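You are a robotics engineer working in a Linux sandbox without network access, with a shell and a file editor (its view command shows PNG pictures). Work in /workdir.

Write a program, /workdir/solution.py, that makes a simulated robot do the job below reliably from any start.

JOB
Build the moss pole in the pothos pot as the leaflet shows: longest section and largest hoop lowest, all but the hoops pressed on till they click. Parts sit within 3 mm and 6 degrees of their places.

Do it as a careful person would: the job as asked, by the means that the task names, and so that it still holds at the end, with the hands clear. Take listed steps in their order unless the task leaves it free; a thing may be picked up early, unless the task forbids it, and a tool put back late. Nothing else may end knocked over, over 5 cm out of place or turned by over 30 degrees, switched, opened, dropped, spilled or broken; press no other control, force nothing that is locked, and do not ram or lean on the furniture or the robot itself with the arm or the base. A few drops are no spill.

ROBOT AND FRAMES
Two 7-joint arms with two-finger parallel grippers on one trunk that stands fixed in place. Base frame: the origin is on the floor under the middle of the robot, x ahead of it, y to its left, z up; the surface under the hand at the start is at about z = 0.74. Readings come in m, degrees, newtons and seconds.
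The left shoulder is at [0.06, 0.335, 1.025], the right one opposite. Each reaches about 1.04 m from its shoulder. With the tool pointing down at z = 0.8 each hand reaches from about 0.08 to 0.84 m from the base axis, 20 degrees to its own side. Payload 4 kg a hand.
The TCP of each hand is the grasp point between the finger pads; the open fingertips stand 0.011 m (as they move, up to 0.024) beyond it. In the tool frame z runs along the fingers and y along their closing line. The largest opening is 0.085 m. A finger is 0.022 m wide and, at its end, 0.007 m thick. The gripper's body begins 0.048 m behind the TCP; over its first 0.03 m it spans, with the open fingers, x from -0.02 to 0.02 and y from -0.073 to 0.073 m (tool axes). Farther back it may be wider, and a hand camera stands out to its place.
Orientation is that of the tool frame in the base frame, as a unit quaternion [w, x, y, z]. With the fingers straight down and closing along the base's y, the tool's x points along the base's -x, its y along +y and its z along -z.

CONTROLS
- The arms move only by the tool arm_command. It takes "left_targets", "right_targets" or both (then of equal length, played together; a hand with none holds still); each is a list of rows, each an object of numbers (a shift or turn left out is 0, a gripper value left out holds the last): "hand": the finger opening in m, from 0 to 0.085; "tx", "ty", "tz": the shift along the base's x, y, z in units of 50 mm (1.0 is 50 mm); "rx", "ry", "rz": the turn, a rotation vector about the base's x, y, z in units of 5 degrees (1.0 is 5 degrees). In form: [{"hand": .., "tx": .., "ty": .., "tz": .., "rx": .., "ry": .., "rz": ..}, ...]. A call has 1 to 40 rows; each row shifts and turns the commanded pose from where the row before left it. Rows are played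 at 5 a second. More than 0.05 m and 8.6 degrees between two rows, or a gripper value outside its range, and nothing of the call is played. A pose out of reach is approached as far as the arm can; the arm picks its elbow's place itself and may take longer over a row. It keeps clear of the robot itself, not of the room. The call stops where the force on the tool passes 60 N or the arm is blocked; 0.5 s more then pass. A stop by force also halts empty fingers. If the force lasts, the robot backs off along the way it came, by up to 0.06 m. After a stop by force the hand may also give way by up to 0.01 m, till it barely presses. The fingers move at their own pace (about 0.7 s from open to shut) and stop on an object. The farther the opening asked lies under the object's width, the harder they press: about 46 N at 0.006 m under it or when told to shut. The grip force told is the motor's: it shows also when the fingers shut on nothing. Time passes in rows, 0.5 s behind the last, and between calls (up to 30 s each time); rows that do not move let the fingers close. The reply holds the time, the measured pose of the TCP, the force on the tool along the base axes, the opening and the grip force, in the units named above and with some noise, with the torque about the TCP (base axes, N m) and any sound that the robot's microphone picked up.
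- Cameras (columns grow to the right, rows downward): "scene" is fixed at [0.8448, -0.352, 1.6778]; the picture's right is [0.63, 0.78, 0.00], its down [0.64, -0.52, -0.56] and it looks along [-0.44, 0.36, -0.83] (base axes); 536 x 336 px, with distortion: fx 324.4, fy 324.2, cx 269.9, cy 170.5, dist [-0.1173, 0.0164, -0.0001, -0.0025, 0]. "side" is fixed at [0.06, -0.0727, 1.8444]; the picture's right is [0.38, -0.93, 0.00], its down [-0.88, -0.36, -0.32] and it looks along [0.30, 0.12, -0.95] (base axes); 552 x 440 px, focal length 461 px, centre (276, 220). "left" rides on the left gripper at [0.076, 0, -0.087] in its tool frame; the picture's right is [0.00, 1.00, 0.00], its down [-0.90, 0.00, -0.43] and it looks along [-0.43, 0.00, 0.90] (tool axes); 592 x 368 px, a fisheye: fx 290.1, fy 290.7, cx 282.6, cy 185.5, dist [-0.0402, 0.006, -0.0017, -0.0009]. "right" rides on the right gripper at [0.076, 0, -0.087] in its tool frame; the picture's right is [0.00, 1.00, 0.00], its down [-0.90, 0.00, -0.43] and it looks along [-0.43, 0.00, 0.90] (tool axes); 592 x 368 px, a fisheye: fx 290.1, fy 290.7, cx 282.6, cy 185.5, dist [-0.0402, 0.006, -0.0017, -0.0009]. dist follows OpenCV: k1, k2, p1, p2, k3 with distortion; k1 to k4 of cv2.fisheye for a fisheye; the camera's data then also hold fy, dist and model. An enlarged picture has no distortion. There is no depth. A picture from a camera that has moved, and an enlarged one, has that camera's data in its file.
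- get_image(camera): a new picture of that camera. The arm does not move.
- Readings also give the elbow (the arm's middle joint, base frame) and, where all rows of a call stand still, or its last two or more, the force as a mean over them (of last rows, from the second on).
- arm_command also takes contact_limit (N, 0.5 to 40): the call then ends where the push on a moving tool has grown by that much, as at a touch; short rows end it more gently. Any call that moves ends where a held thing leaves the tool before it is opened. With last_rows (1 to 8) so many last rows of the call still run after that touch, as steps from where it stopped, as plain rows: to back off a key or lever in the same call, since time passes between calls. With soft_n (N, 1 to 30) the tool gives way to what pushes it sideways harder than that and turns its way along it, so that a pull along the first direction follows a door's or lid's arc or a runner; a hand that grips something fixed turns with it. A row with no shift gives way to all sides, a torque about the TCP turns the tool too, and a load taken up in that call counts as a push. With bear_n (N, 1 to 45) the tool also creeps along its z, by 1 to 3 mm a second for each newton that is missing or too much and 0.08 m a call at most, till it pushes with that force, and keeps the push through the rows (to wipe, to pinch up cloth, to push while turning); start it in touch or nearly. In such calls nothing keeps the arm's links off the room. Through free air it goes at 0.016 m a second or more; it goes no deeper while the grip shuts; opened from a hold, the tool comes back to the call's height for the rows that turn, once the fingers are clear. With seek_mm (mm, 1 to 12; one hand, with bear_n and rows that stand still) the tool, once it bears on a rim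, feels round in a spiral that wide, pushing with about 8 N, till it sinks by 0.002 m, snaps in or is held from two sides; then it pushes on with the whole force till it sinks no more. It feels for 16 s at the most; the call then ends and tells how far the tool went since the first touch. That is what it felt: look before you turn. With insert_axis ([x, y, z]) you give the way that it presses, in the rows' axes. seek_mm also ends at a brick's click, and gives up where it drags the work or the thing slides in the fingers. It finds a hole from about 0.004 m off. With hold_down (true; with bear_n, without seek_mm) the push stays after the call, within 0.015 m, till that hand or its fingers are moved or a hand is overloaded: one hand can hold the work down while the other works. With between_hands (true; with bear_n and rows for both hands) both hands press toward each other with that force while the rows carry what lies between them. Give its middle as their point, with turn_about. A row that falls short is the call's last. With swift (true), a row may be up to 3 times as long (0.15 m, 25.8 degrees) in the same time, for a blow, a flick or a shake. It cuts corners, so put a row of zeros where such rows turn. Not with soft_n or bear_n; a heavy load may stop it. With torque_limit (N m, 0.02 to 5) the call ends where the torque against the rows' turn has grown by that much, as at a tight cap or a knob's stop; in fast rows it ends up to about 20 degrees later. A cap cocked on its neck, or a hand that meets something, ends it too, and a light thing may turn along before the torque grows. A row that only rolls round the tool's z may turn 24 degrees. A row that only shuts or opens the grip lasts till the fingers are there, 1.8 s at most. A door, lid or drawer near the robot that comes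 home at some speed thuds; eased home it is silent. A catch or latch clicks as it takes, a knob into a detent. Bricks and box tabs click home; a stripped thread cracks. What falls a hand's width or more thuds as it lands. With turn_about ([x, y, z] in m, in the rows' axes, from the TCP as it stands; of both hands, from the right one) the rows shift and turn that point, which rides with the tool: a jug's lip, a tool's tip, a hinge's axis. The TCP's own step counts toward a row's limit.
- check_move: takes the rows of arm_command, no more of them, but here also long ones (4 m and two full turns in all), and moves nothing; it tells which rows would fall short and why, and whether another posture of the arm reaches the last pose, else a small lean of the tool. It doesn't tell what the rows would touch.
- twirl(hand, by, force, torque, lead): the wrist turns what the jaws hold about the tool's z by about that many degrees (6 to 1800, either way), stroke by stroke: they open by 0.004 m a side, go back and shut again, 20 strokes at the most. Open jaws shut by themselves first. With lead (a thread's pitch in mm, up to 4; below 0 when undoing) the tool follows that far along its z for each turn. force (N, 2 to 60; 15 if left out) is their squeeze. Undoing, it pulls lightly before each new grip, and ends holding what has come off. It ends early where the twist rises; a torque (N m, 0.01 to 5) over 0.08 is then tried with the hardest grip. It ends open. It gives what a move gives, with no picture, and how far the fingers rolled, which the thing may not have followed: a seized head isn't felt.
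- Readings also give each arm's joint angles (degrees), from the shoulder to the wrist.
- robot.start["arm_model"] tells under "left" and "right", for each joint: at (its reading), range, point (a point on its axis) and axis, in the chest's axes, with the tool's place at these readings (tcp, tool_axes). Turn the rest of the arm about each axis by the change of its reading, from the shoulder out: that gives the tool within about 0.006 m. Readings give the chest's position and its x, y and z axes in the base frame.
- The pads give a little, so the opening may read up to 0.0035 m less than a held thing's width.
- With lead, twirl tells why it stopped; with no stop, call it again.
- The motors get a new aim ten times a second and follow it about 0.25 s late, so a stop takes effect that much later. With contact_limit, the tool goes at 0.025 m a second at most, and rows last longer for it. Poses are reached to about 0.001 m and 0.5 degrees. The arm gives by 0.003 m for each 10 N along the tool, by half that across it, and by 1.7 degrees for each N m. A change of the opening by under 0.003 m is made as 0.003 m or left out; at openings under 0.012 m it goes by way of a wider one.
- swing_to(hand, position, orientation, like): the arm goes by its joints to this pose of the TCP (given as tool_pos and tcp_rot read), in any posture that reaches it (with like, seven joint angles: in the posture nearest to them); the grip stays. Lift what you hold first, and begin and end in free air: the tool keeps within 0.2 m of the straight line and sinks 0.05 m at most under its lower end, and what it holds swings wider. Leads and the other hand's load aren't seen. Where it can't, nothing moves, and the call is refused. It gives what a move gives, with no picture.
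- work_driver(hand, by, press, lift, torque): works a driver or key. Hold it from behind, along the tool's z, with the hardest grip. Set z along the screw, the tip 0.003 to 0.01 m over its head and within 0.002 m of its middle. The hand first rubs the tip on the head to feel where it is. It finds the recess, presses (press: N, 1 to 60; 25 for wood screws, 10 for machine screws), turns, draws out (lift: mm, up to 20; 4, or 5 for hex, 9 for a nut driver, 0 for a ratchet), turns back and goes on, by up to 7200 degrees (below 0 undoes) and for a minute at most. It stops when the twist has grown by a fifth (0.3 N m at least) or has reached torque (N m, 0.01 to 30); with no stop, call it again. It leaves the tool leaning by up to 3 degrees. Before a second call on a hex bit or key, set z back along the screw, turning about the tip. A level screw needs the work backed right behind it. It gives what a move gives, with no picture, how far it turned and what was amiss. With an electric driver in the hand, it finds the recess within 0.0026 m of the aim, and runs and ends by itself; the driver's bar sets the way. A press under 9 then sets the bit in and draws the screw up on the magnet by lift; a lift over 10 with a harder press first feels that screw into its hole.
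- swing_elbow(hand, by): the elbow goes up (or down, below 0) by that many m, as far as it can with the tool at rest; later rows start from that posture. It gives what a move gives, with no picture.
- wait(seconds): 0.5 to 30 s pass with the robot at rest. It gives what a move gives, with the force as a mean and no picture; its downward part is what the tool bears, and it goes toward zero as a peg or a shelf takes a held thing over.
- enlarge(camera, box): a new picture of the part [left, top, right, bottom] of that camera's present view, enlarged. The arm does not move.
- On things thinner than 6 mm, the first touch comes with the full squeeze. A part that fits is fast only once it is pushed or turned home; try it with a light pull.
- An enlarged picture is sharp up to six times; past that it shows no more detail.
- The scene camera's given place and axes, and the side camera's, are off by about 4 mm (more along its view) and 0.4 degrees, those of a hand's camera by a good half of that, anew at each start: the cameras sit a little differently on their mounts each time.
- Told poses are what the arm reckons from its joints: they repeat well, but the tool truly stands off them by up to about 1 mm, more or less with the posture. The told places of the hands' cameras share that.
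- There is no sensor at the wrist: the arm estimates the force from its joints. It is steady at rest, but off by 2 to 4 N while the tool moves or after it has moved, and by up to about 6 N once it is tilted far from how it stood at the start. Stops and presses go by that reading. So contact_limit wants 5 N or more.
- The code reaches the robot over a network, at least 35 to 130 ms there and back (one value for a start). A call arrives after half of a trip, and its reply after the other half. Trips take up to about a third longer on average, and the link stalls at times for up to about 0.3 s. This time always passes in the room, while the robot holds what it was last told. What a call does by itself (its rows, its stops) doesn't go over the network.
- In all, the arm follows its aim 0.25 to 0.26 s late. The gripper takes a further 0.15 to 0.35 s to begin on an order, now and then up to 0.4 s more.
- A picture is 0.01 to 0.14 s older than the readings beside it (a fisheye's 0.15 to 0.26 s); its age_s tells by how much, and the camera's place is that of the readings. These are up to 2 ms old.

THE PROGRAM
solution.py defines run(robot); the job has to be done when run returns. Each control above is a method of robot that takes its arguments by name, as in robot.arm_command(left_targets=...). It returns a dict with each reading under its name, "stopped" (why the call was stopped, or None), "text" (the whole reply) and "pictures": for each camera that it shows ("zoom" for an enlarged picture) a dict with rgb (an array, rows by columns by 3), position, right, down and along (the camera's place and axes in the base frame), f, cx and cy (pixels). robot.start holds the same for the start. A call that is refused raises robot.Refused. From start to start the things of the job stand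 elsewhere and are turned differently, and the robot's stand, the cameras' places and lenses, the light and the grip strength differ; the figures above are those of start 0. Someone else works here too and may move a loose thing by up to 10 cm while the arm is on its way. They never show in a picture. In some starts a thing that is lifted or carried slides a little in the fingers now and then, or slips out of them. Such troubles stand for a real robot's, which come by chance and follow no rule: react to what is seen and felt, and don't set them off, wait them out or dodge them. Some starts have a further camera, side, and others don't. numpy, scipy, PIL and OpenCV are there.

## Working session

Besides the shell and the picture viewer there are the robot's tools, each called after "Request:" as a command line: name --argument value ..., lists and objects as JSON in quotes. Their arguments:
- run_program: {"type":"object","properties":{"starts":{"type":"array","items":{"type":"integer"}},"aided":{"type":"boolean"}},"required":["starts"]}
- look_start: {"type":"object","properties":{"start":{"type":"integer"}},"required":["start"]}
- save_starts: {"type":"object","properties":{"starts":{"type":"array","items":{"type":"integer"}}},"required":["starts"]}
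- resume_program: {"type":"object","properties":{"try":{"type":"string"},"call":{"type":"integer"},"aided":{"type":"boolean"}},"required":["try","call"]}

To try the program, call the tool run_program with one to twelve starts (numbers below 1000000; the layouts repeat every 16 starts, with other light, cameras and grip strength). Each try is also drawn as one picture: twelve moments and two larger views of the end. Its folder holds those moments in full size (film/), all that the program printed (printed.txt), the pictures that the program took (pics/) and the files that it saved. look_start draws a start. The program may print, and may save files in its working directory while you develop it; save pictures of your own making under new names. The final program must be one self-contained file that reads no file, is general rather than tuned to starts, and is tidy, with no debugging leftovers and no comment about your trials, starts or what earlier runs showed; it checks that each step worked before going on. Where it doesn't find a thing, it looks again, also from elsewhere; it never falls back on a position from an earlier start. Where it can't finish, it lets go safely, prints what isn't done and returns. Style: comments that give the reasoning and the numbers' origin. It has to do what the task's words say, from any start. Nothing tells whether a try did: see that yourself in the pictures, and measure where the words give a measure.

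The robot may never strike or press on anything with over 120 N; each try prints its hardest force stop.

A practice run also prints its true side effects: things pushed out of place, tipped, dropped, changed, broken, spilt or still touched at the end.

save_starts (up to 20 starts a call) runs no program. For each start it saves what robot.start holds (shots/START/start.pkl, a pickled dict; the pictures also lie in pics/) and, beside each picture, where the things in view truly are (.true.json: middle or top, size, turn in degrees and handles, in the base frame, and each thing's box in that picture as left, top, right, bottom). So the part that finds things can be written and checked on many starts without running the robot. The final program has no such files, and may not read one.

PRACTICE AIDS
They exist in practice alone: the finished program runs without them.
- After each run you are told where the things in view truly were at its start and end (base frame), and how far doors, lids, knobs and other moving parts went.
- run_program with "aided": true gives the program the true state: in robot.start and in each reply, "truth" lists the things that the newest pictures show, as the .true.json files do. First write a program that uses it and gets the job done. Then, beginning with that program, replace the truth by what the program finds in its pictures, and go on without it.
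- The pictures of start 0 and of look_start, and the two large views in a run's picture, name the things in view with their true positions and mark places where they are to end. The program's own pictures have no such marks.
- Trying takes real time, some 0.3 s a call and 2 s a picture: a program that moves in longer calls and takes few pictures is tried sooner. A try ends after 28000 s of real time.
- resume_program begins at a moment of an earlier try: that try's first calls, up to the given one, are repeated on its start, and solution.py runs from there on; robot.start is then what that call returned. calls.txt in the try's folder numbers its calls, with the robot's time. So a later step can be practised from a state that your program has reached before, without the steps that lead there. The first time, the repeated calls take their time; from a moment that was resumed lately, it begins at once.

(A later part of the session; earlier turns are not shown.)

Request:
run_program --starts '[1,2,3,4,5,6,7,8]'

```text
start 1: the program did not end by itself; ended at 108 s after 90 calls; force stops 0; side effects: none; picture: runs/017_start1/film.png
truly, at the start (base frame, m): potted pothos middle [0.487, 0.078, 0.815], turned 94.0 degrees; large hoop middle [0.598, -0.15, 0.756], turned 110.0 degrees; medium hoop middle [0.56, -0.317, 0.756], turned -152.0 degrees; small hoop middle [0.39, -0.148, 0.756], turned -126.0 degrees; black stake middle [0.372, 0.237, 0.772], turned -89.0 degrees; long coir section middle [0.594, 0.545, 0.771], turned -42.0 degrees; medium coir section middle [0.514, 0.466, 0.772], turned 54.0 degrees; short coir section middle [0.43, 0.441, 0.772], turned 49.0 degrees; white drip cup middle [0.429, -0.254, 0.775], turned -109.0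 degrees; yellow lid middle [0.342, -0.359, 0.755], turned 52.0 degrees; left pole parts board middle [0.485, 0.39, 0.768], turned -85.0 degrees; right pole parts board middle [0.497, -0.225, 0.744], turned -86.0 degrees; pole leaflet middle [0.823, 0.034, 0.873], turned -98.0 degrees
truly, at the end (base frame, m): potted pothos middle [0.487, 0.078, 0.815], turned 94.0 degrees; large hoop middle [0.598, -0.15, 0.756], turned 110.0 degrees; medium hoop middle [0.56, -0.317, 0.756], turned -152.0 degrees; small hoop middle [0.39, -0.148, 0.756], turned -126.0 degrees; black stake middle [0.372, 0.237, 0.772], turned -89.0 degrees; long coir section middle [0.594, 0.545, 0.771], turned -42.0 degrees; medium coir section middle [0.514, 0.466, 0.772], turned 54.0 degrees; short coir section middle [0.43, 0.441, 0.772], turned 49.0 degrees; white drip cup middle [0.429, -0.254, 0.775], turned -109.0 degrees; yellow lid middle [0.342, -0.359, 0.755], turned 52.0 degrees; pole leaflet middle [0.823, 0.034, 0.873], turned -98.0 degrees; right pole parts board middle [0.497, -0.225, 0.744], turned -86.0 degrees; left pole parts board middle [0.485, 0.39, 0.768], turned -85.0 degrees

start 2: the program ran to its end; ended at 2912 s after 2088 calls; force stops 0; side effects: none; picture: runs/017_start2/film.png
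truly, at the start (base frame, m): potted pothos middle [0.484, 0.046, 0.815], turned -83.0 degrees; large hoop middle [0.546, -0.154, 0.756], turned -90.0 degrees; medium hoop middle [0.505, -0.296, 0.756], turned -78.0 degrees; small hoop middle [0.36, -0.157, 0.756], turned -54.0 degrees; black stake middle [0.63, 0.346, 0.763], turned 160.0 degrees; long coir section middle [0.471, 0.382, 0.771], turned 23.0 degrees; medium coir section middle [0.434, 0.454, 0.771], turned 98.0 degrees; short coir section middle [0.381, 0.223, 0.771], turned -3.0 degrees; white drip cup middle [0.371, -0.3, 0.775], turned -90.0 degrees; yellow lid middle [0.439, -0.418, 0.756], turned 161.0 degrees; right pole parts board middle [0.456, -0.276, 0.744], turned -90.0 degrees; left pole parts board middle [0.469, 0.342, 0.768], turned -94.0 degrees
truly, at the end (base frame, m): potted pothos middle [0.484, 0.046, 0.815], turned -83.0 degrees; large hoop middle [0.463, 0.035, 0.923], turned -172.0 degrees; medium hoop middle [0.463, 0.035, 0.999], turned 130.0 degrees; small hoop middle [0.463, 0.035, 1.058], turned -165.0 degrees; black stake middle [0.463, 0.034, 0.817], turned -162.0 degrees; long coir section middle [0.463, 0.034, 0.891], turned 22.0 degrees; medium coir section middle [0.463, 0.034, 0.977], turned -155.0 degrees; short coir section middle [0.463, 0.034, 1.044], turned 79.0 degrees; white drip cup middle [0.463, 0.034, 1.092], turned 138.0 degrees; yellow lid middle [0.463, 0.034, 1.116], turned -33.0 degrees; right pole parts board middle [0.456, -0.276, 0.744], turned -90.0 degrees; left pole parts board middle [0.469, 0.342, 0.768], turned -94.0 degrees; green tape gun middle [0.446, 0.698, 0.769], turned 4.0 degrees
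truly, parts that move: brown carton right wall turns from 90 (shut) to 0 (open) degrees: 2 at the start, 2 to 2 on the way, 2 at the end; brown carton right top flap turns from 90 (shut) to 0 (open) degrees: -0 at the start, -0 to -0 on the way, -0 at the end; brown carton right bottom flap turns from 90 (shut) to 0 (open) degrees: -0 at the start, -0 to -0 on the way, -0 at the end; brown carton back wall turns from 90 (shut) to 0 (open) degrees: 178 at the start, 178 to 178 on the way, 178 at the end
stake: the pot is not where it should be
stake: the pot is not where it should be
stake: the stake caught on the pole's top
stake: no clear way for the left arm
long section: the stake is not where it should be
long section: the stake is not where it should be
long section: the stake is not where it should be
long section: the stake is not where it should be
long section: the stake is not where it should be
long section: the stake is not where it should be
long section: the stake is not where it should be
long section: the left arm was stopped (left hand): the held thing left the tool; the commanded pose is now the measured one
short section: the medium hoop is not where it should be
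short section: the medium hoop is not where it should be
The moss pole is built.

start 3: the program ran to its end; ended at 1687 s after 1255 calls; force stops 0; side effects: none; picture: runs/017_start3/film.png
truly, at the start (base frame, m): potted pothos middle [0.424, -0.039, 0.815], turned -180.0 degrees; large hoop middle [0.49, -0.24, 0.756], turned 66.0 degrees; medium hoop middle [0.528, -0.413, 0.756], turned 172.0 degrees; small hoop middle [0.303, -0.27, 0.755], turned -77.0 degrees; black stake middle [0.324, 0.21, 0.772], turned 28.0 degrees; long coir section middle [0.454, 0.391, 0.772], turned 116.0 degrees; medium coir section middle [0.517, 0.317, 0.771], turned -36.0 degrees; short coir section middle [0.325, 0.3, 0.771], turned -108.0 degrees; white drip cup middle [0.382, -0.368, 0.775], turned 4.0 degrees; yellow lid middle [0.35, -0.467, 0.756], turned 103.0 degrees; right pole parts board middle [0.469, -0.322, 0.744], turned -88.0 degrees; left pole parts board middle [0.433, 0.24, 0.768], turned -91.0 degrees; pole leaflet middle [0.772, 0.011, 0.873], turned -96.0 degrees
truly, at the end (base frame, m): potted pothos middle [0.424, -0.039, 0.815], turned -180.0 degrees; large hoop middle [0.415, -0.017, 0.923], turned -113.0 degrees; medium hoop middle [0.415, -0.016, 0.999], turned 12.0 degrees; small hoop middle [0.415, -0.018, 1.058], turned -30.0 degrees; black stake middle [0.415, -0.017, 0.817], turned 134.0 degrees; long coir section middle [0.415, -0.017, 0.891], turned 131.0 degrees; medium coir section middle [0.415, -0.017, 0.977], turned -132.0 degrees; short coir section middle [0.415, -0.017, 1.044], turned 104.0 degrees; white drip cup middle [0.415, -0.017, 1.092], turned -146.0 degrees; yellow lid middle [0.415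, -0.017, 1.116], turned -76.0 degrees; right pole parts board middle [0.469, -0.322, 0.744], turned -88.0 degrees; green tape gun middle [0.446, 0.648, 0.769], turned 4.0 degrees
truly, parts that move: brown carton right wall turns from 90 (shut) to 0 (open) degrees: 2 at the start, 2 to 2 on the way, 2 at the end; brown carton right bottom flap turns from 90 (shut) to 0 (open) degrees: -0 at the start, -0 to -0 on the way, -0 at the end; brown carton right top flap turns from 90 (shut) to 0 (open) degrees: -0 at the start, -0 to -0 on the way, -0 at the end; brown carton back top flap turns from 90 (shut) to 0 (open) degrees: 0 at the start, 0 to 0 on the way, 0 at the end
long section: the long section is not where it should be
medium section: lifting the medium section was stopped
cup: the cup is no longer where it was
The moss pole is built.

start 4: the program ran to its end; ended at 1783 s after 1296 calls; force stops 0; side effects: none; picture: runs/017_start4/film.png
truly, at the start (base frame, m): potted pothos middle [0.651, -0.056, 0.815], turned 94.0 degrees; large hoop middle [0.586, -0.264, 0.756], turned -175.0 degrees; medium hoop middle [0.686, -0.437, 0.756], turned -128.0 degrees; small hoop middle [0.408, -0.138, 0.747], turned 53.0 degrees; black stake middle [0.689, 0.107, 0.772], turned -68.0 degrees; long coir section middle [0.597, 0.534, 0.762], turned 90.0 degrees; medium coir section middle [0.602, 0.297, 0.772], turned -50.0 degrees; short coir section middle [0.419, 0.341, 0.772], turned -55.0 degrees; white drip cup middle [0.466, -0.389, 0.775], turned -97.0 degrees; yellow lid middle [0.425, -0.513, 0.756], turned -145.0 degrees; left pole parts board middle [0.55, 0.232, 0.768], turned -91.0 degrees; right pole parts board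 middle [0.553, -0.374, 0.744], turned -97.0 degrees
truly, at the end (base frame, m): potted pothos middle [0.65, -0.057, 0.815], turned 95.0 degrees; large hoop middle [0.671, -0.046, 0.923], turned 42.0 degrees; medium hoop middle [0.671, -0.046, 0.999], turned 144.0 degrees; small hoop middle [0.671, -0.047, 1.058], turned -137.0 degrees; black stake middle [0.671, -0.046, 0.817], turned -163.0 degrees; long coir section middle [0.671, -0.046, 0.891], turned 156.0 degrees; medium coir section middle [0.671, -0.046, 0.977], turned -167.0 degrees; short coir section middle [0.671, -0.046, 1.044], turned -167.0 degrees; white drip cup middle [0.671, -0.046, 1.092], turned 26.0 degrees; yellow lid middle [0.671, -0.046, 1.116], turned 6.0 degrees; right pole parts board middle [0.553, -0.374, 0.744], turned -97.0 degrees; green tape gun middle [0.546, 0.598, 0.769], turned 4.0 degrees
truly, parts that move: brown carton right bottom flap turns from 90 (shut) to 0 (open) degrees: -0 at the start, -0 to -0 on the way, -0 at the end; brown carton right wall turns from 90 (shut) to 0 (open) degrees: 2 at the start, 2 to 2 on the way, 2 at the end; brown carton right top flap turns from 90 (shut) to 0 (open) degrees: -0 at the start, -0 to -0 on the way, -0 at the end; brown carton back bottom flap turns from 90 (shut) to 0 (open) degrees: 0 at the start, 0 to 0 on the way, 0 at the end; brown carton back wall turns from 90 (shut) to 0 (open) degrees: 178 at the start, 178 to 178 on the way, 178 at the end; brown carton back top flap turns from 90 (shut) to 0 (open) degrees: 0 at the start, 0 to 0 on the way, 0 at the end
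medium hoop: lifting the medium hoop was stopped
medium hoop: the medium hoop caught on the pole's top
The moss pole is built.

start 5: the program ran to its end; ended at 1370 s after 991 calls; force stops 0; side effects: none; picture: runs/017_start5/film.png
truly, at the start (base frame, m): potted pothos middle [0.52, 0.048, 0.815], turned -97.0 degrees; large hoop middle [0.623, -0.169, 0.756], turned -74.0 degrees; medium hoop middle [0.645, -0.351, 0.756], turned -89.0 degrees; small hoop middle [0.415, -0.195, 0.756], turned 30.0 degrees; black stake middle [0.416, 0.341, 0.767], turned -41.0 degrees; long coir section middle [0.671, 0.628, 0.762], turned -108.0 degrees; medium coir section middle [0.685, 0.383, 0.772], turned -76.0 degrees; short coir section middle [0.625, 0.309, 0.772], turned -167.0 degrees; white drip cup middle [0.49, -0.3, 0.775], turned -89.0 degrees; yellow lid middle [0.455, -0.395, 0.756], turned -75.0 degrees; left pole parts board middle [0.555, 0.335, 0.768], turned -90.0 degrees; right pole parts board middle [0.574, -0.274, 0.744], turned -89.0 degrees
truly, at the end (base frame, m): potted pothos middle [0.52, 0.048, 0.815], turned -97.0 degrees; large hoop middle [0.623, -0.169, 0.756], turned -74.0 degrees; medium hoop middle [0.645, -0.351, 0.756], turned -89.0 degrees; small hoop middle [0.415, -0.195, 0.756], turned 30.0 degrees; black stake middle [0.498, 0.042, 0.817], turned -165.0 degrees; long coir section middle [0.491, 0.44, 0.772], turned 30.0 degrees; medium coir section middle [0.685, 0.383, 0.772], turned -76.0 degrees; short coir section middle [0.625, 0.309, 0.772], turned -167.0 degrees; white drip cup middle [0.49, -0.3, 0.775], turned -89.0 degrees; yellow lid middle [0.455, -0.395, 0.756], turned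 -75.0 degrees; right pole parts board middle [0.574, -0.274, 0.744], turned -89.0 degrees
truly, parts that move: brown carton right bottom flap turns from 90 (shut) to 0 (open) degrees: -0 at the start, -0 to -0 on the way, -0 at the end; brown carton right wall turns from 90 (shut) to 0 (open) degrees: 2 at the start, 2 to 2 on the way, 2 at the end; brown carton back bottom flap turns from 90 (shut) to 0 (open) degrees: 0 at the start, 0 to 0 on the way, 0 at the end; brown carton right top flap turns from 90 (shut) to 0 (open) degrees: -0 at the start, -0 to -0 on the way, -0 at the end; brown carton back top flap turns from 90 (shut) to 0 (open) degrees: 0 at the start, 0 to 0 on the way, 0 at the end; brown carton back wall turns from 90 (shut) to 0 (open) degrees: 178 at the start, 178 to 178 on the way, 178 at the end
long section: the stake is not where it should be
long section: the stake is not where it should be
long section: the stake is not where it should be
long section: the stake is not where it should be
long section: the stake is not where it should be
long section: the stake is not where it should be
long section: the stake is not where it should be
long section: the stake is not where it should be
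long section: the stake is not where it should be
Not done: long section, large hoop, medium section, medium hoop, short section, small hoop, cup, lid

start 6: the program ran to its end; ended at 1384 s after 992 calls; force stops 0; side effects: none; picture: runs/017_start6/film.png
truly, at the start (base frame, m): potted pothos middle [0.525, 0.127, 0.815], turned -90.0 degrees; large hoop middle [0.568, -0.076, 0.756], turned 83.0 degrees; medium hoop middle [0.636, -0.239, 0.756], turned -35.0 degrees; small hoop middle [0.351, 0.057, 0.747], turned 169.0 degrees; black stake middle [0.439, 0.389, 0.772], turned -118.0 degrees; long coir section middle [0.621, 0.489, 0.771], turned -37.0 degrees; medium coir section middle [0.616, 0.583, 0.771], turned 83.0 degrees; short coir section middle [0.456, 0.31, 0.771], turned -121.0 degrees; white drip cup middle [0.372, -0.186, 0.775], turned 35.0 degrees; yellow lid middle [0.452, -0.31, 0.756], turned -97.0 degrees; left pole parts board middle [0.496, 0.451, 0.768], turned -95.0 degrees; right pole parts board middle [0.505, -0.175, 0.744], turned -90.0 degrees
truly, at the end (base frame, m): potted pothos middle [0.525, 0.127, 0.815], turned -90.0 degrees; large hoop middle [0.503, 0.118, 0.923], turned 104.0 degrees; medium hoop middle [0.503, 0.118, 0.999], turned 76.0 degrees; small hoop middle [0.504, 0.118, 1.058], turned 29.0 degrees; black stake middle [0.504, 0.118, 0.817], turned -145.0 degrees; long coir section middle [0.504, 0.118, 0.891], turned -89.0 degrees; medium coir section middle [0.504, 0.118, 0.977], turned -161.0 degrees; short coir section middle [0.504, 0.118, 1.044], turned -141.0 degrees; white drip cup middle [0.504, 0.118, 1.092], turned 170.0 degrees; yellow lid middle [0.504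, 0.118, 1.116], turned -173.0 degrees; left pole parts board middle [0.496, 0.451, 0.768], turned -95.0 degrees; right pole parts board middle [0.505, -0.175, 0.744], turned -90.0 degrees
truly, parts that move: brown carton right top flap turns from 90 (shut) to 0 (open) degrees: -0 at the start, -0 to -0 on the way, -0 at the end; brown carton right wall turns from 90 (shut) to 0 (open) degrees: 2 at the start, 2 to 2 on the way, 2 at the end; brown carton right bottom flap turns from 90 (shut) to 0 (open) degrees: -0 at the start, -0 to -0 on the way, -0 at the end; brown carton back top flap turns from 90 (shut) to 0 (open) degrees: 0 at the start, 0 to 0 on the way, 0 at the end
The moss pole is built.

start 7: the program ran to its end; ended at 2009 s after 1429 calls; force stops 1, the hardest at 62 N; side effects: none; picture: runs/017_start7/film.png
truly, at the start (base frame, m): potted pothos middle [0.543, 0.043, 0.815], turned -102.0 degrees; large hoop middle [0.578, -0.2, 0.756], turned -85.0 degrees; medium hoop middle [0.591, -0.338, 0.756], turned -85.0 degrees; small hoop middle [0.352, -0.103, 0.752], turned -94.0 degrees; black stake middle [0.344, 0.393, 0.772], turned 111.0 degrees; long coir section middle [0.509, 0.474, 0.772], turned -82.0 degrees; medium coir section middle [0.589, 0.394, 0.772], turned -122.0 degrees; short coir section middle [0.458, 0.255, 0.771], turned 135.0 degrees; white drip cup middle [0.453, -0.282, 0.775], turned 0.0 degrees; yellow lid middle [0.393, -0.402, 0.756], turned 172.0 degrees; right pole parts board middle [0.514, -0.267, 0.744], turned -85.0 degrees; left pole parts board middle [0.505, 0.335, 0.768], turned -90.0 degrees
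truly, at the end (base frame, m): potted pothos middle [0.336, 0.096, 0.815], turned -150.0 degrees; large hoop middle [0.318, 0.111, 0.923], turned -16.0 degrees; medium hoop middle [0.318, 0.111, 0.999], turned -151.0 degrees; small hoop middle [0.317, 0.111, 1.058], turned 76.0 degrees; black stake middle [0.318, 0.11, 0.817], turned 109.0 degrees; long coir section middle [0.318, 0.11, 0.891], turned 42.0 degrees; medium coir section middle [0.318, 0.11, 0.977], turned 87.0 degrees; short coir section middle [0.318, 0.11, 1.044], turned 85.0 degrees; white drip cup middle [0.318, 0.11, 1.092], turned 179.0 degrees; yellow lid middle [0.318, 0.11, 1.116], turned -23.0 degrees; right pole parts board middle [0.514, -0.267, 0.744], turned -85.0 degrees; left pole parts board middle [0.503, 0.335, 0.768], turned -90.0 degrees
truly, parts that move: brown carton right wall turns from 90 (shut) to 0 (open) degrees: 2 at the start, 2 to 2 on the way, 2 at the end; brown carton right bottom flap turns from 90 (shut) to 0 (open) degrees: -0 at the start, -0 to -0 on the way, -0 at the end; brown carton right top flap turns from 90 (shut) to 0 (open) degrees: -0 at the start, -0 to -0 on the way, -0 at the end; brown carton back wall turns from 90 (shut) to 0 (open) degrees: 178 at the start, 178 to 178 on the way, 178 at the end
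stake: the stake caught on the pole's top
stake: the pot is not where it should be
stake: the stake is not where it should be
medium section: the medium section caught on the pole's top
short section: the short section caught on the pole's top
small hoop: the fingers did not get round the small hoop
The moss pole is built.

start 8: the program ran to its end; ended at 2163 s after 1589 calls; force stops 0; side effects: none; picture: runs/017_start8/film.png
truly, at the start (base frame, m): potted pothos middle [0.509, -0.075, 0.815], turned 8.0 degrees; large hoop middle [0.541, -0.315, 0.756], turned -87.0 degrees; medium hoop middle [0.589, -0.463, 0.756], turned -55.0 degrees; small hoop middle [0.395, -0.303, 0.756], turned -87.0 degrees; black stake middle [0.306, 0.327, 0.772], turned -174.0 degrees; long coir section middle [0.396, 0.343, 0.772], turned 47.0 degrees; medium coir section middle [0.455, 0.377, 0.772], turned 101.0 degrees; short coir section middle [0.59, 0.098, 0.772], turned -171.0 degrees; white drip cup middle [0.357, -0.404, 0.775], turned -177.0 degrees; yellow lid middle [0.329, -0.504, 0.756], turned -113.0 degrees; left pole parts board middle [0.451, 0.239, 0.768], turned -88.0 degrees; right pole parts board middle [0.474, -0.379, 0.744], turned -87.0 degrees; pole leaflet middle [0.759, -0.059, 0.873], turned -90.0 degrees
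truly, at the end (base frame, m): potted pothos middle [0.509, -0.075, 0.815], turned 8.0 degrees; large hoop middle [0.52, -0.095, 0.923], turned 59.0 degrees; medium hoop middle [0.52, -0.095, 0.999], turned -19.0 degrees; small hoop middle [0.521, -0.095, 1.058], turned 119.0 degrees; black stake middle [0.52, -0.095, 0.817], turned 162.0 degrees; long coir section middle [0.52, -0.095, 0.891], turned 18.0 degrees; medium coir section middle [0.52, -0.095, 0.977], turned 101.0 degrees; short coir section middle [0.52, -0.095, 1.044], turned -145.0 degrees; white drip cup middle [0.52, -0.095, 1.092], turned 63.0 degrees; yellow lid middle [0.52, -0.095, 1.116], turned 77.0 degrees; green tape gun middle [0.446, 0.598, 0.769], turned 4.0 degrees; right pole parts board middle [0.474, -0.379, 0.744], turned -87.0 degrees
truly, parts that move: brown carton right bottom flap turns from 90 (shut) to 0 (open) degrees: -0 at the start, -0 to -0 on the way, -0 at the end; brown carton right wall turns from 90 (shut) to 0 (open) degrees: 2 at the start, 2 to 2 on the way, 2 at the end; brown carton right top flap turns from 90 (shut) to 0 (open) degrees: -0 at the start, -0 to -0 on the way, -0 at the end; brown carton back bottom flap turns from 90 (shut) to 0 (open) degrees: 0 at the start, 0 to 0 on the way, 0 at the end; brown carton back wall turns from 90 (shut) to 0 (open) degrees: 178 at the start, 178 to 178 on the way, 178 at the end; brown carton back top flap turns from 90 (shut) to 0 (open) degrees: 0 at the start, 0 to 0 on the way, 0 at the end
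stake: no clear way for the left arm
stake: no clear way for the left arm
long section: the stake is not where it should be
long section: the stake is not where it should be
long section: the left arm was stopped (left hand): the held thing left the tool; the commanded pose is now the measured one
long section: no clear way for the left arm
long section: the stake is not where it should be
long section: the stake is not where it should be
large hoop: the large hoop is no longer where it was
The moss pole is built.
```

```bash
cd /workdir; cat runs/017_start1/printed.txt | tail -5; ls runs/017_start1; cut -c1-170 runs/017_start7/log.txt | head -60
```

```text
calls.txt
film
film.png
pics
printed.txt
solution.py
   0.0 #0 > survey 
 111.5 #90 < survey ({'stake': [311.1, 382.0, 772.8], 'long section': [562.5, 482.7, 771.9], 'large hoop': [576.5, -198.7, 746.6], 'medium section': [549.6, 420.3, 771.4]
 111.5 #90 > inspect pot
 158.6 #103   find F0 n 3 sup 0.37/0.30 d ([0.9, -0.4, 0.1], 0.3)
 158.6 #103 < inspect [520.5, 39.8, 740.1] tilt 0.3
 158.6 #103 > inspect stake
 178.1 #115   find F1 n 3 sup 0.62/0.60 d ([0.0, -0.9, -1.0], 0.5)
 178.1 #115 < inspect [311.1, 381.0, 771.8] tilt 89.9
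 178.1 #115 < choose_pick left m-0.4 w18 slack14 th70v tilt25 exit0
 202.1 #122   last F2 sup 0.81 [0.5, 1.0, 0.2]
 211.4 #129 < take 0.018
 211.4 #129 > set_on stake
 212.5 #131   find F3 n 1 sup 0.84/0.48 d ([0.2, -0.7, 0.4], 1.2)
 224.3 #137   find F4 n 1 sup 0.81/0.48 d ([0.9, 0.3, 0.8], 0.1)
 230.6 #142   find F5 n 1 sup 0.22/0.30 d ([-1.0, 1.8, 1.7], 0.3)
 230.6 #142 < measure_seat [519.3, 41.7, 783.9] tilt 0.0
 236.2 #146   find F6 n 1 sup 0.75/0.48 d ([-0.1, -0.0, 0.1], 0.1)
 240.9 #152   find F7 n 1 sup 0.80/0.48 d ([-0.2, 0.2, -0.2], 0.0)
 246.4 #157   ! arm_command row 7 (left hand): TOUCH None [('left', [0.7, -3.7, 0.4], 0.018)]
 247.8 #158 SETBACK the stake caught on the pole's top
 249.4 #159 > set_on stake
 250.5 #161   find F8 n 1 sup 0.76/0.48 d ([0.3, -1.1, 0.2], 1.0)
 252.9 #164   find F9 n 1 sup 0.80/0.48 d ([-0.6, -0.1, 0.6], 0.2)
 258.5 #169   find F10 n 1 sup 0.21/0.30 d ([3.7, -4.6, -0.1], 0.3)
 258.5 #169 < measure_seat [523.1, 37.1, 783.8] tilt 0.0
 264.4 #173   find F11 n 1 sup 0.75/0.48 d ([0.3, 0.8, -0.2], 0.2)
 269.2 #179   find F12 n 1 sup 0.81/0.48 d ([-0.2, -0.3, 0.0], 0.1)
 276.4 #184   ! arm_command row 14 (left hand): TOUCH None [('left', [-1.2, 0.6, 2.7], 0.018)]
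 276.4 #184 > let_go ('[522.9, 38.2, 802.7] tilt 0.5', [-1.2, 0.6, 2.7])
 290.6 #197   find F13 n 3 sup 0.71/0.60 d ([-2.6, 2.3, 0.1], 0.2)
 290.6 #197 < set_on (True, '[520.6, 39.4, 784.0] tilt 0.2')
 290.6 #197 > press stake
 312.9 #210   ! arm_command row 6 (right hand): TOUCH None [('right', [1.0, 0.7, 1.6], 0.0)]
 320.8 #220   ! arm_command  snap [('right', [-6.4, -6.1, 29.2], 0.0)]
 333.6 #233   find F14 n 3 sup 0.61/0.60 d ([-1.6, -0.9, -2.8], 0.4)
 333.6 #233 < press (None, '[518.9, 38.5, 781.1] tilt 0.2')
 333.6 #233 > inspect stake
 350.6 #245   find F15 n 3 sup 0.57/0.60 d ([0.6, 2.1, 0.4], 0.2)
 350.6 #245 < inspect [519.5, 40.6, 781.6] tilt 0.4
 350.6 #245 < choose_pick left m0.3 w18 slack14 th0^ tilt0 exit0
 357.6 #250   last F16 sup 0.62 [0.8, -0.4, 0.2]
 367.1 #257 < take 0.0177
 367.1 #257 > set_on stake
 368.2 #259   find F17 n 1 sup 0.59/0.48 d ([1.0, -0.1, -0.8], 0.4)
 371.2 #262   find F18 n 1 sup 0.59/0.48 d ([-0.5, 0.1, -0.0], 0.2)
 392.6 #278   find F19 n 3 sup 0.03/0.30 d None
 392.6 #278 SETBACK the pot is not where it should be
 399.2 #279 > survey 
 492.4 #356 < survey ({'large hoop': [576.5, -198.9, 746.6], 'medium hoop': [589.0, -336.4, 746.0], 'small hoop': [350.9, -102.2, 744.7], 'cup': [451.4, -280.3, 748.4], '
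 492.4 #356 > set_on stake
 512.4 #358   find F20 n 1 sup 0.47/0.48 d ([-17.1, 0.6, -0.6], 16.4)
 512.4 #358 < set_on (False, None)
 512.4 #358 > lay_down stake
 522.1 #363   ! arm_command row 4 (left hand): the force on the tool passed its limit at 62 N (the readings are from  None [('left', [0.8, -2.2, -12.4], 0.018)]
 522.1 #363 > let_go ('[383.0, 178.7, 829.2] tilt 67.1', [0.8, -2.2, -12.4])
 525.0 #365 < lay_down (None, '[383.0, 178.7, 829.2] tilt 67.1')
 525.0 #365 > inspect stake
 546.5 #377   find F21 n 3 sup 0.12/0.60 d None
 546.5 #377 SETBACK the stake is not where it should be
 546.5 #377 > survey 
```

View /workdir/runs/017_start7/film.png

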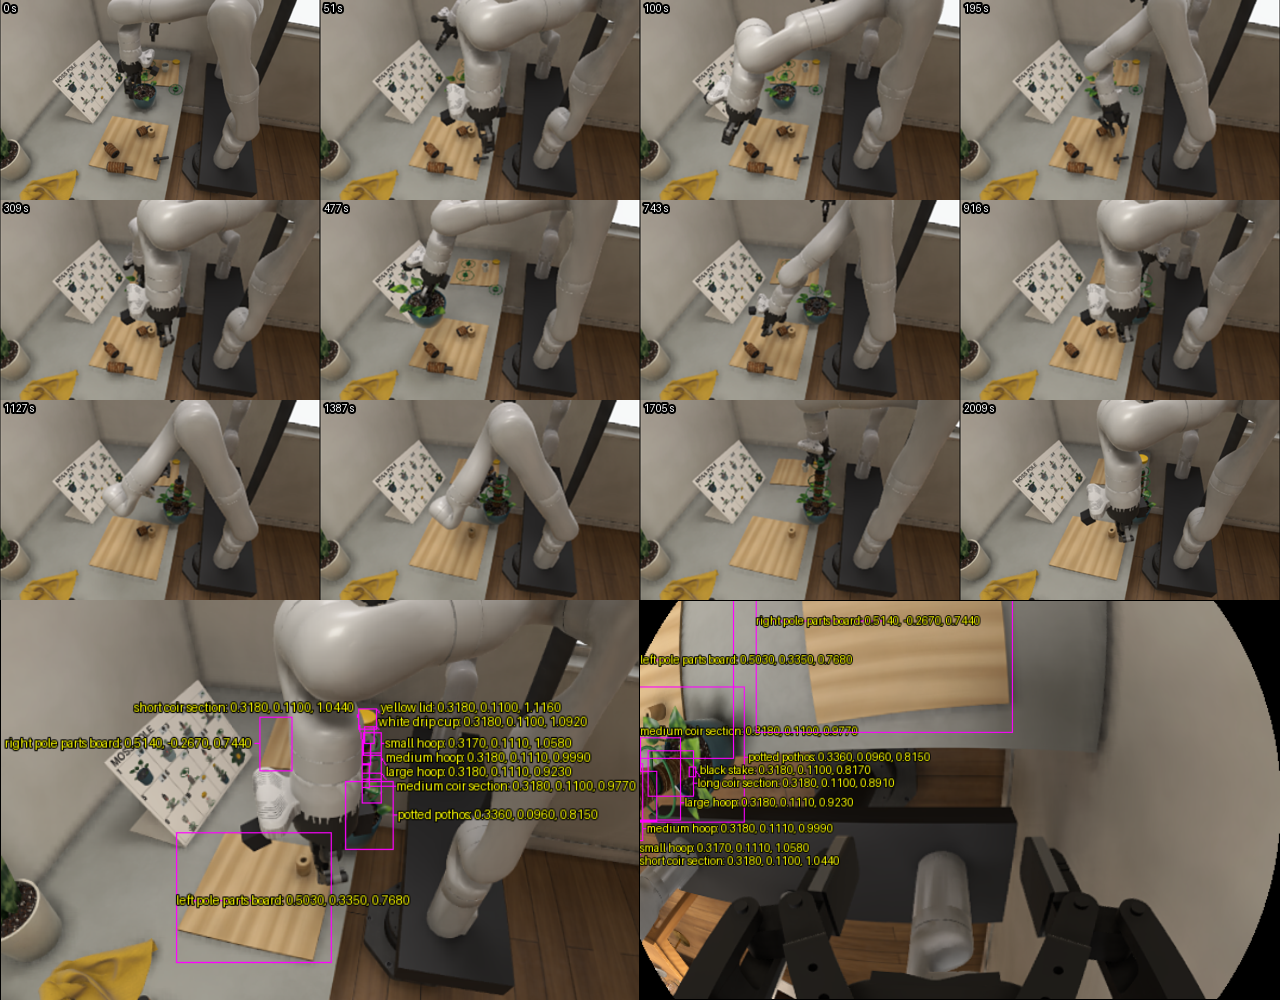

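```bash
cd /workdir; ls; wc -l src/*; cat mk.sh; cat dbg.py; ls runs
```

```text
base.py
dat.py
dbg.py
dev.py
exp1.py
exp2.py
exp3.py
exp4.py
exp5.py
exp6.py
exp7.py
fv.py
hlp.py
kin.py
last.sh
lst.py
mk.sh
mont.py
pics
runs
shots
solution.py
src
start0
t1.py
t10.py
t11.py
t2.py
t3.py
t4.py
t5.py
t6.py
t7.py
t8.py
t9.py
v
  106 src/a_head.py
  136 src/b_parts.py
   42 src/c_list.py
  105 src/d_body.py
  251 src/e_pic.py
  271 src/f_survey.py
   50 src/g_room.py
  271 src/h_hands.py
  174 src/i_plan.py
  349 src/j_job.py
 1755 total
cd /workdir; if [ "$1" = final ]; then cat src/[a-z]_*.py > solution.py; else cat src/[a-z]_*.py dbg.py > solution.py; fi; python3 -m pyflakes solution.py 2>/dev/null; python3 -c "import ast;ast.parse(open('solution.py').read())"


# ---- development wrapper (not part of the final program)
import pickle as _pk, traceback as _tb, time as _tm
_LOG=[];_FITS=[];_S={}
def _log(*a):
    _LOG.append('%6.1f #%d '%(_S['h'].state['t'],_S['n'])+' '.join(str(x) for x in a))
def _v(x): return np.round(np.asarray(x)*1e3,1).tolist()
def _pp(p): return 'None' if p is None else '%s tilt %.1f'%(_v(p.p),angle(p.z,UP))
def _wrap(cls,name,fmt=None,before=None):
    f=getattr(cls,name)
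    def g(self,*a,**k):
        if before:_log('>',name,before(self,*a,**k))
        r=f(self,*a,**k)
        if fmt:_log('<',name,fmt(self,r,*a,**k))
        return r
    setattr(cls,name,g)
_init=Hands.__init__
def _i(self,*a):
    _init(self,*a);_S['h']=self;_S['n']=0
Hands.__init__=_i
_call=Hands.call
def _c(self,control,**k):
    _S['n']+=1
    try:r=_call(self,control,**k)
    except self.robot.Refused as e:
        _S['n']-=0;_log('  !REFUSED',control,str(e)[:60],k.get('like') and np.round(k['like']).tolist(),k.get('position') and _v(k['position']));raise
    if r.get('stopped') or r.get('heard'):_log('  !',control,(r.get('stopped') or '').split('; the comm')[0][11:100].replace('the force on the tool changed by as much as was asked','TOUCH'),r.get('heard'),[(h,r.get(h+'_force'),r.get(h+'_width')) for h in HANDS if h+'_targets' in k or k.get('hand')==h])
    if 'reach' in r['text'] or 'short' in r['text']:_log('  !text',[l for l in r['text'].split('\n') if 'reach' in l or 'short' in l][:2])
    return r
Hands.call=_c
_find=find
def _keep(tag,solid,guess,pose,pictures):
    sid=[(p.name,w) for p in [POTHOS]+PARTS for w in('solid','fitted') if getattr(p,w) is solid][0];P=[]
    for p in pictures:
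        c=dict(p.lens);c['rgb']=cv2.imencode('.jpg',c['rgb'],[1,95])[1]
        P.append((c,(p.camera.p,p.camera.R),(p.tool.p,p.tool.R),p.opening,None if p.load is None else([q.name for q in PARTS if q.solid is p.load[0]][0],p.load[1].p,p.load[1].R),p.lens['rgb'].mean((0,1))/p.rgb.mean((0,1))))
    _FITS.append((tag,sid,(guess.p,guess.R),None if pose is None else(pose.p,pose.R),P));return len(_FITS)-1
def find(solid,guess,pictures,usual,upright=False):
    _S['in']=1;p=_find(solid,guess,pictures,usual,upright);f=_fit(solid,p or guess,pictures,3*MM,tilt=0.5 if upright else 30);_S['in']=0
    _log('  find F%d'%_keep('find',solid,guess,p,pictures),'n',len(pictures),'sup %.2f/%.2f'%(f.support,usual),'d',None if p is None else(_v(p.p-guess.p),float(round(angle(p.z,guess.z),1))));return p
_fit=fit
def fit(solid,guess,pictures,search,*a,**k):
    f=_fit(solid,guess,pictures,search,*a,**k)
    if search==5*MM and not _S.get('in'):_log('  last F%d'%_keep('last',solid,guess,f.pose,pictures),'sup %.2f'%f.support,_v(f.pose.p-guess.p))
    return f
_wrap(Job,'survey',lambda s,r,p:({n:_v(x[1].p) for n,x in s.room.things.items()},{h:_v(e) for h,e in s.hands.mount_error.items()}),lambda s,p:'')
_wrap(Job,'inspect',lambda s,r,p:_pp(s.pose_of(p)),lambda s,p:p.name)
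_wrap(Job,'choose_pick',lambda s,r,p,pose:(lambda k:('' if r[1] else 'STAGE ')+"%s m%.1f w%.0f slack%.0f th%.0f%s tilt%.0f exit%.0f"%(k.hand,k.merit,k.grip.width*1e3,k.grip.slack*1e3,angle(-k.hold.z,UP),'^' if k.hold.R[2,0]>0 else 'v',angle(-(pose@k.hold).z,UP),angle(k.way_out,UP)))(r[0]))
_wrap(Job,'take',lambda s,r,p:s.hands.opening(s.holding[0]))
for _n in('set_on','press','lay_down'):_wrap(Job,_n,lambda s,r,p:(r,_pp(s.pose_of(p)) if p.name in s.room.things else None),lambda s,p:p.name)
_wrap(Job,'measure_seat',lambda s,r,h:_pp(r))
_wrap(Job,'let_go',None,lambda s,p,w:(_pp(s.hands.tool(s.holding[0])@s.hands.load[s.holding[0]][1]),s.hands.force(s.holding[0]).tolist()))
_si=Setback.__init__
def _s(self,m):
    _si(self,m);_log('SETBACK',m)
Setback.__init__=_s
_run=run
def run(robot):
    try:_run(robot)
    except Exception:
        print(_tb.format_exc()[-900:])
    finally:
        open('log.txt','w').write('\n'.join(_LOG)+'\n');_pk.dump(_FITS,open('fits.pkl','wb'))
002_start0
003_start0
004_start0
005_start0
006_start0
007_start0
008_start0
009_start0
010_start0
011_start0
012_start0
012_start11
012_start15
012_start3
012_start4
012_start5
013_start6
014_start0
014_start4
015_start1
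015_start10
015_start11
015_start12
015_start13
015_start15
015_start2
015_start3
015_start5
015_start6
015_start8
015_start9
016_start0
017_start1
017_start2
017_start3
017_start4
017_start5
017_start6
017_start7
017_start8
```

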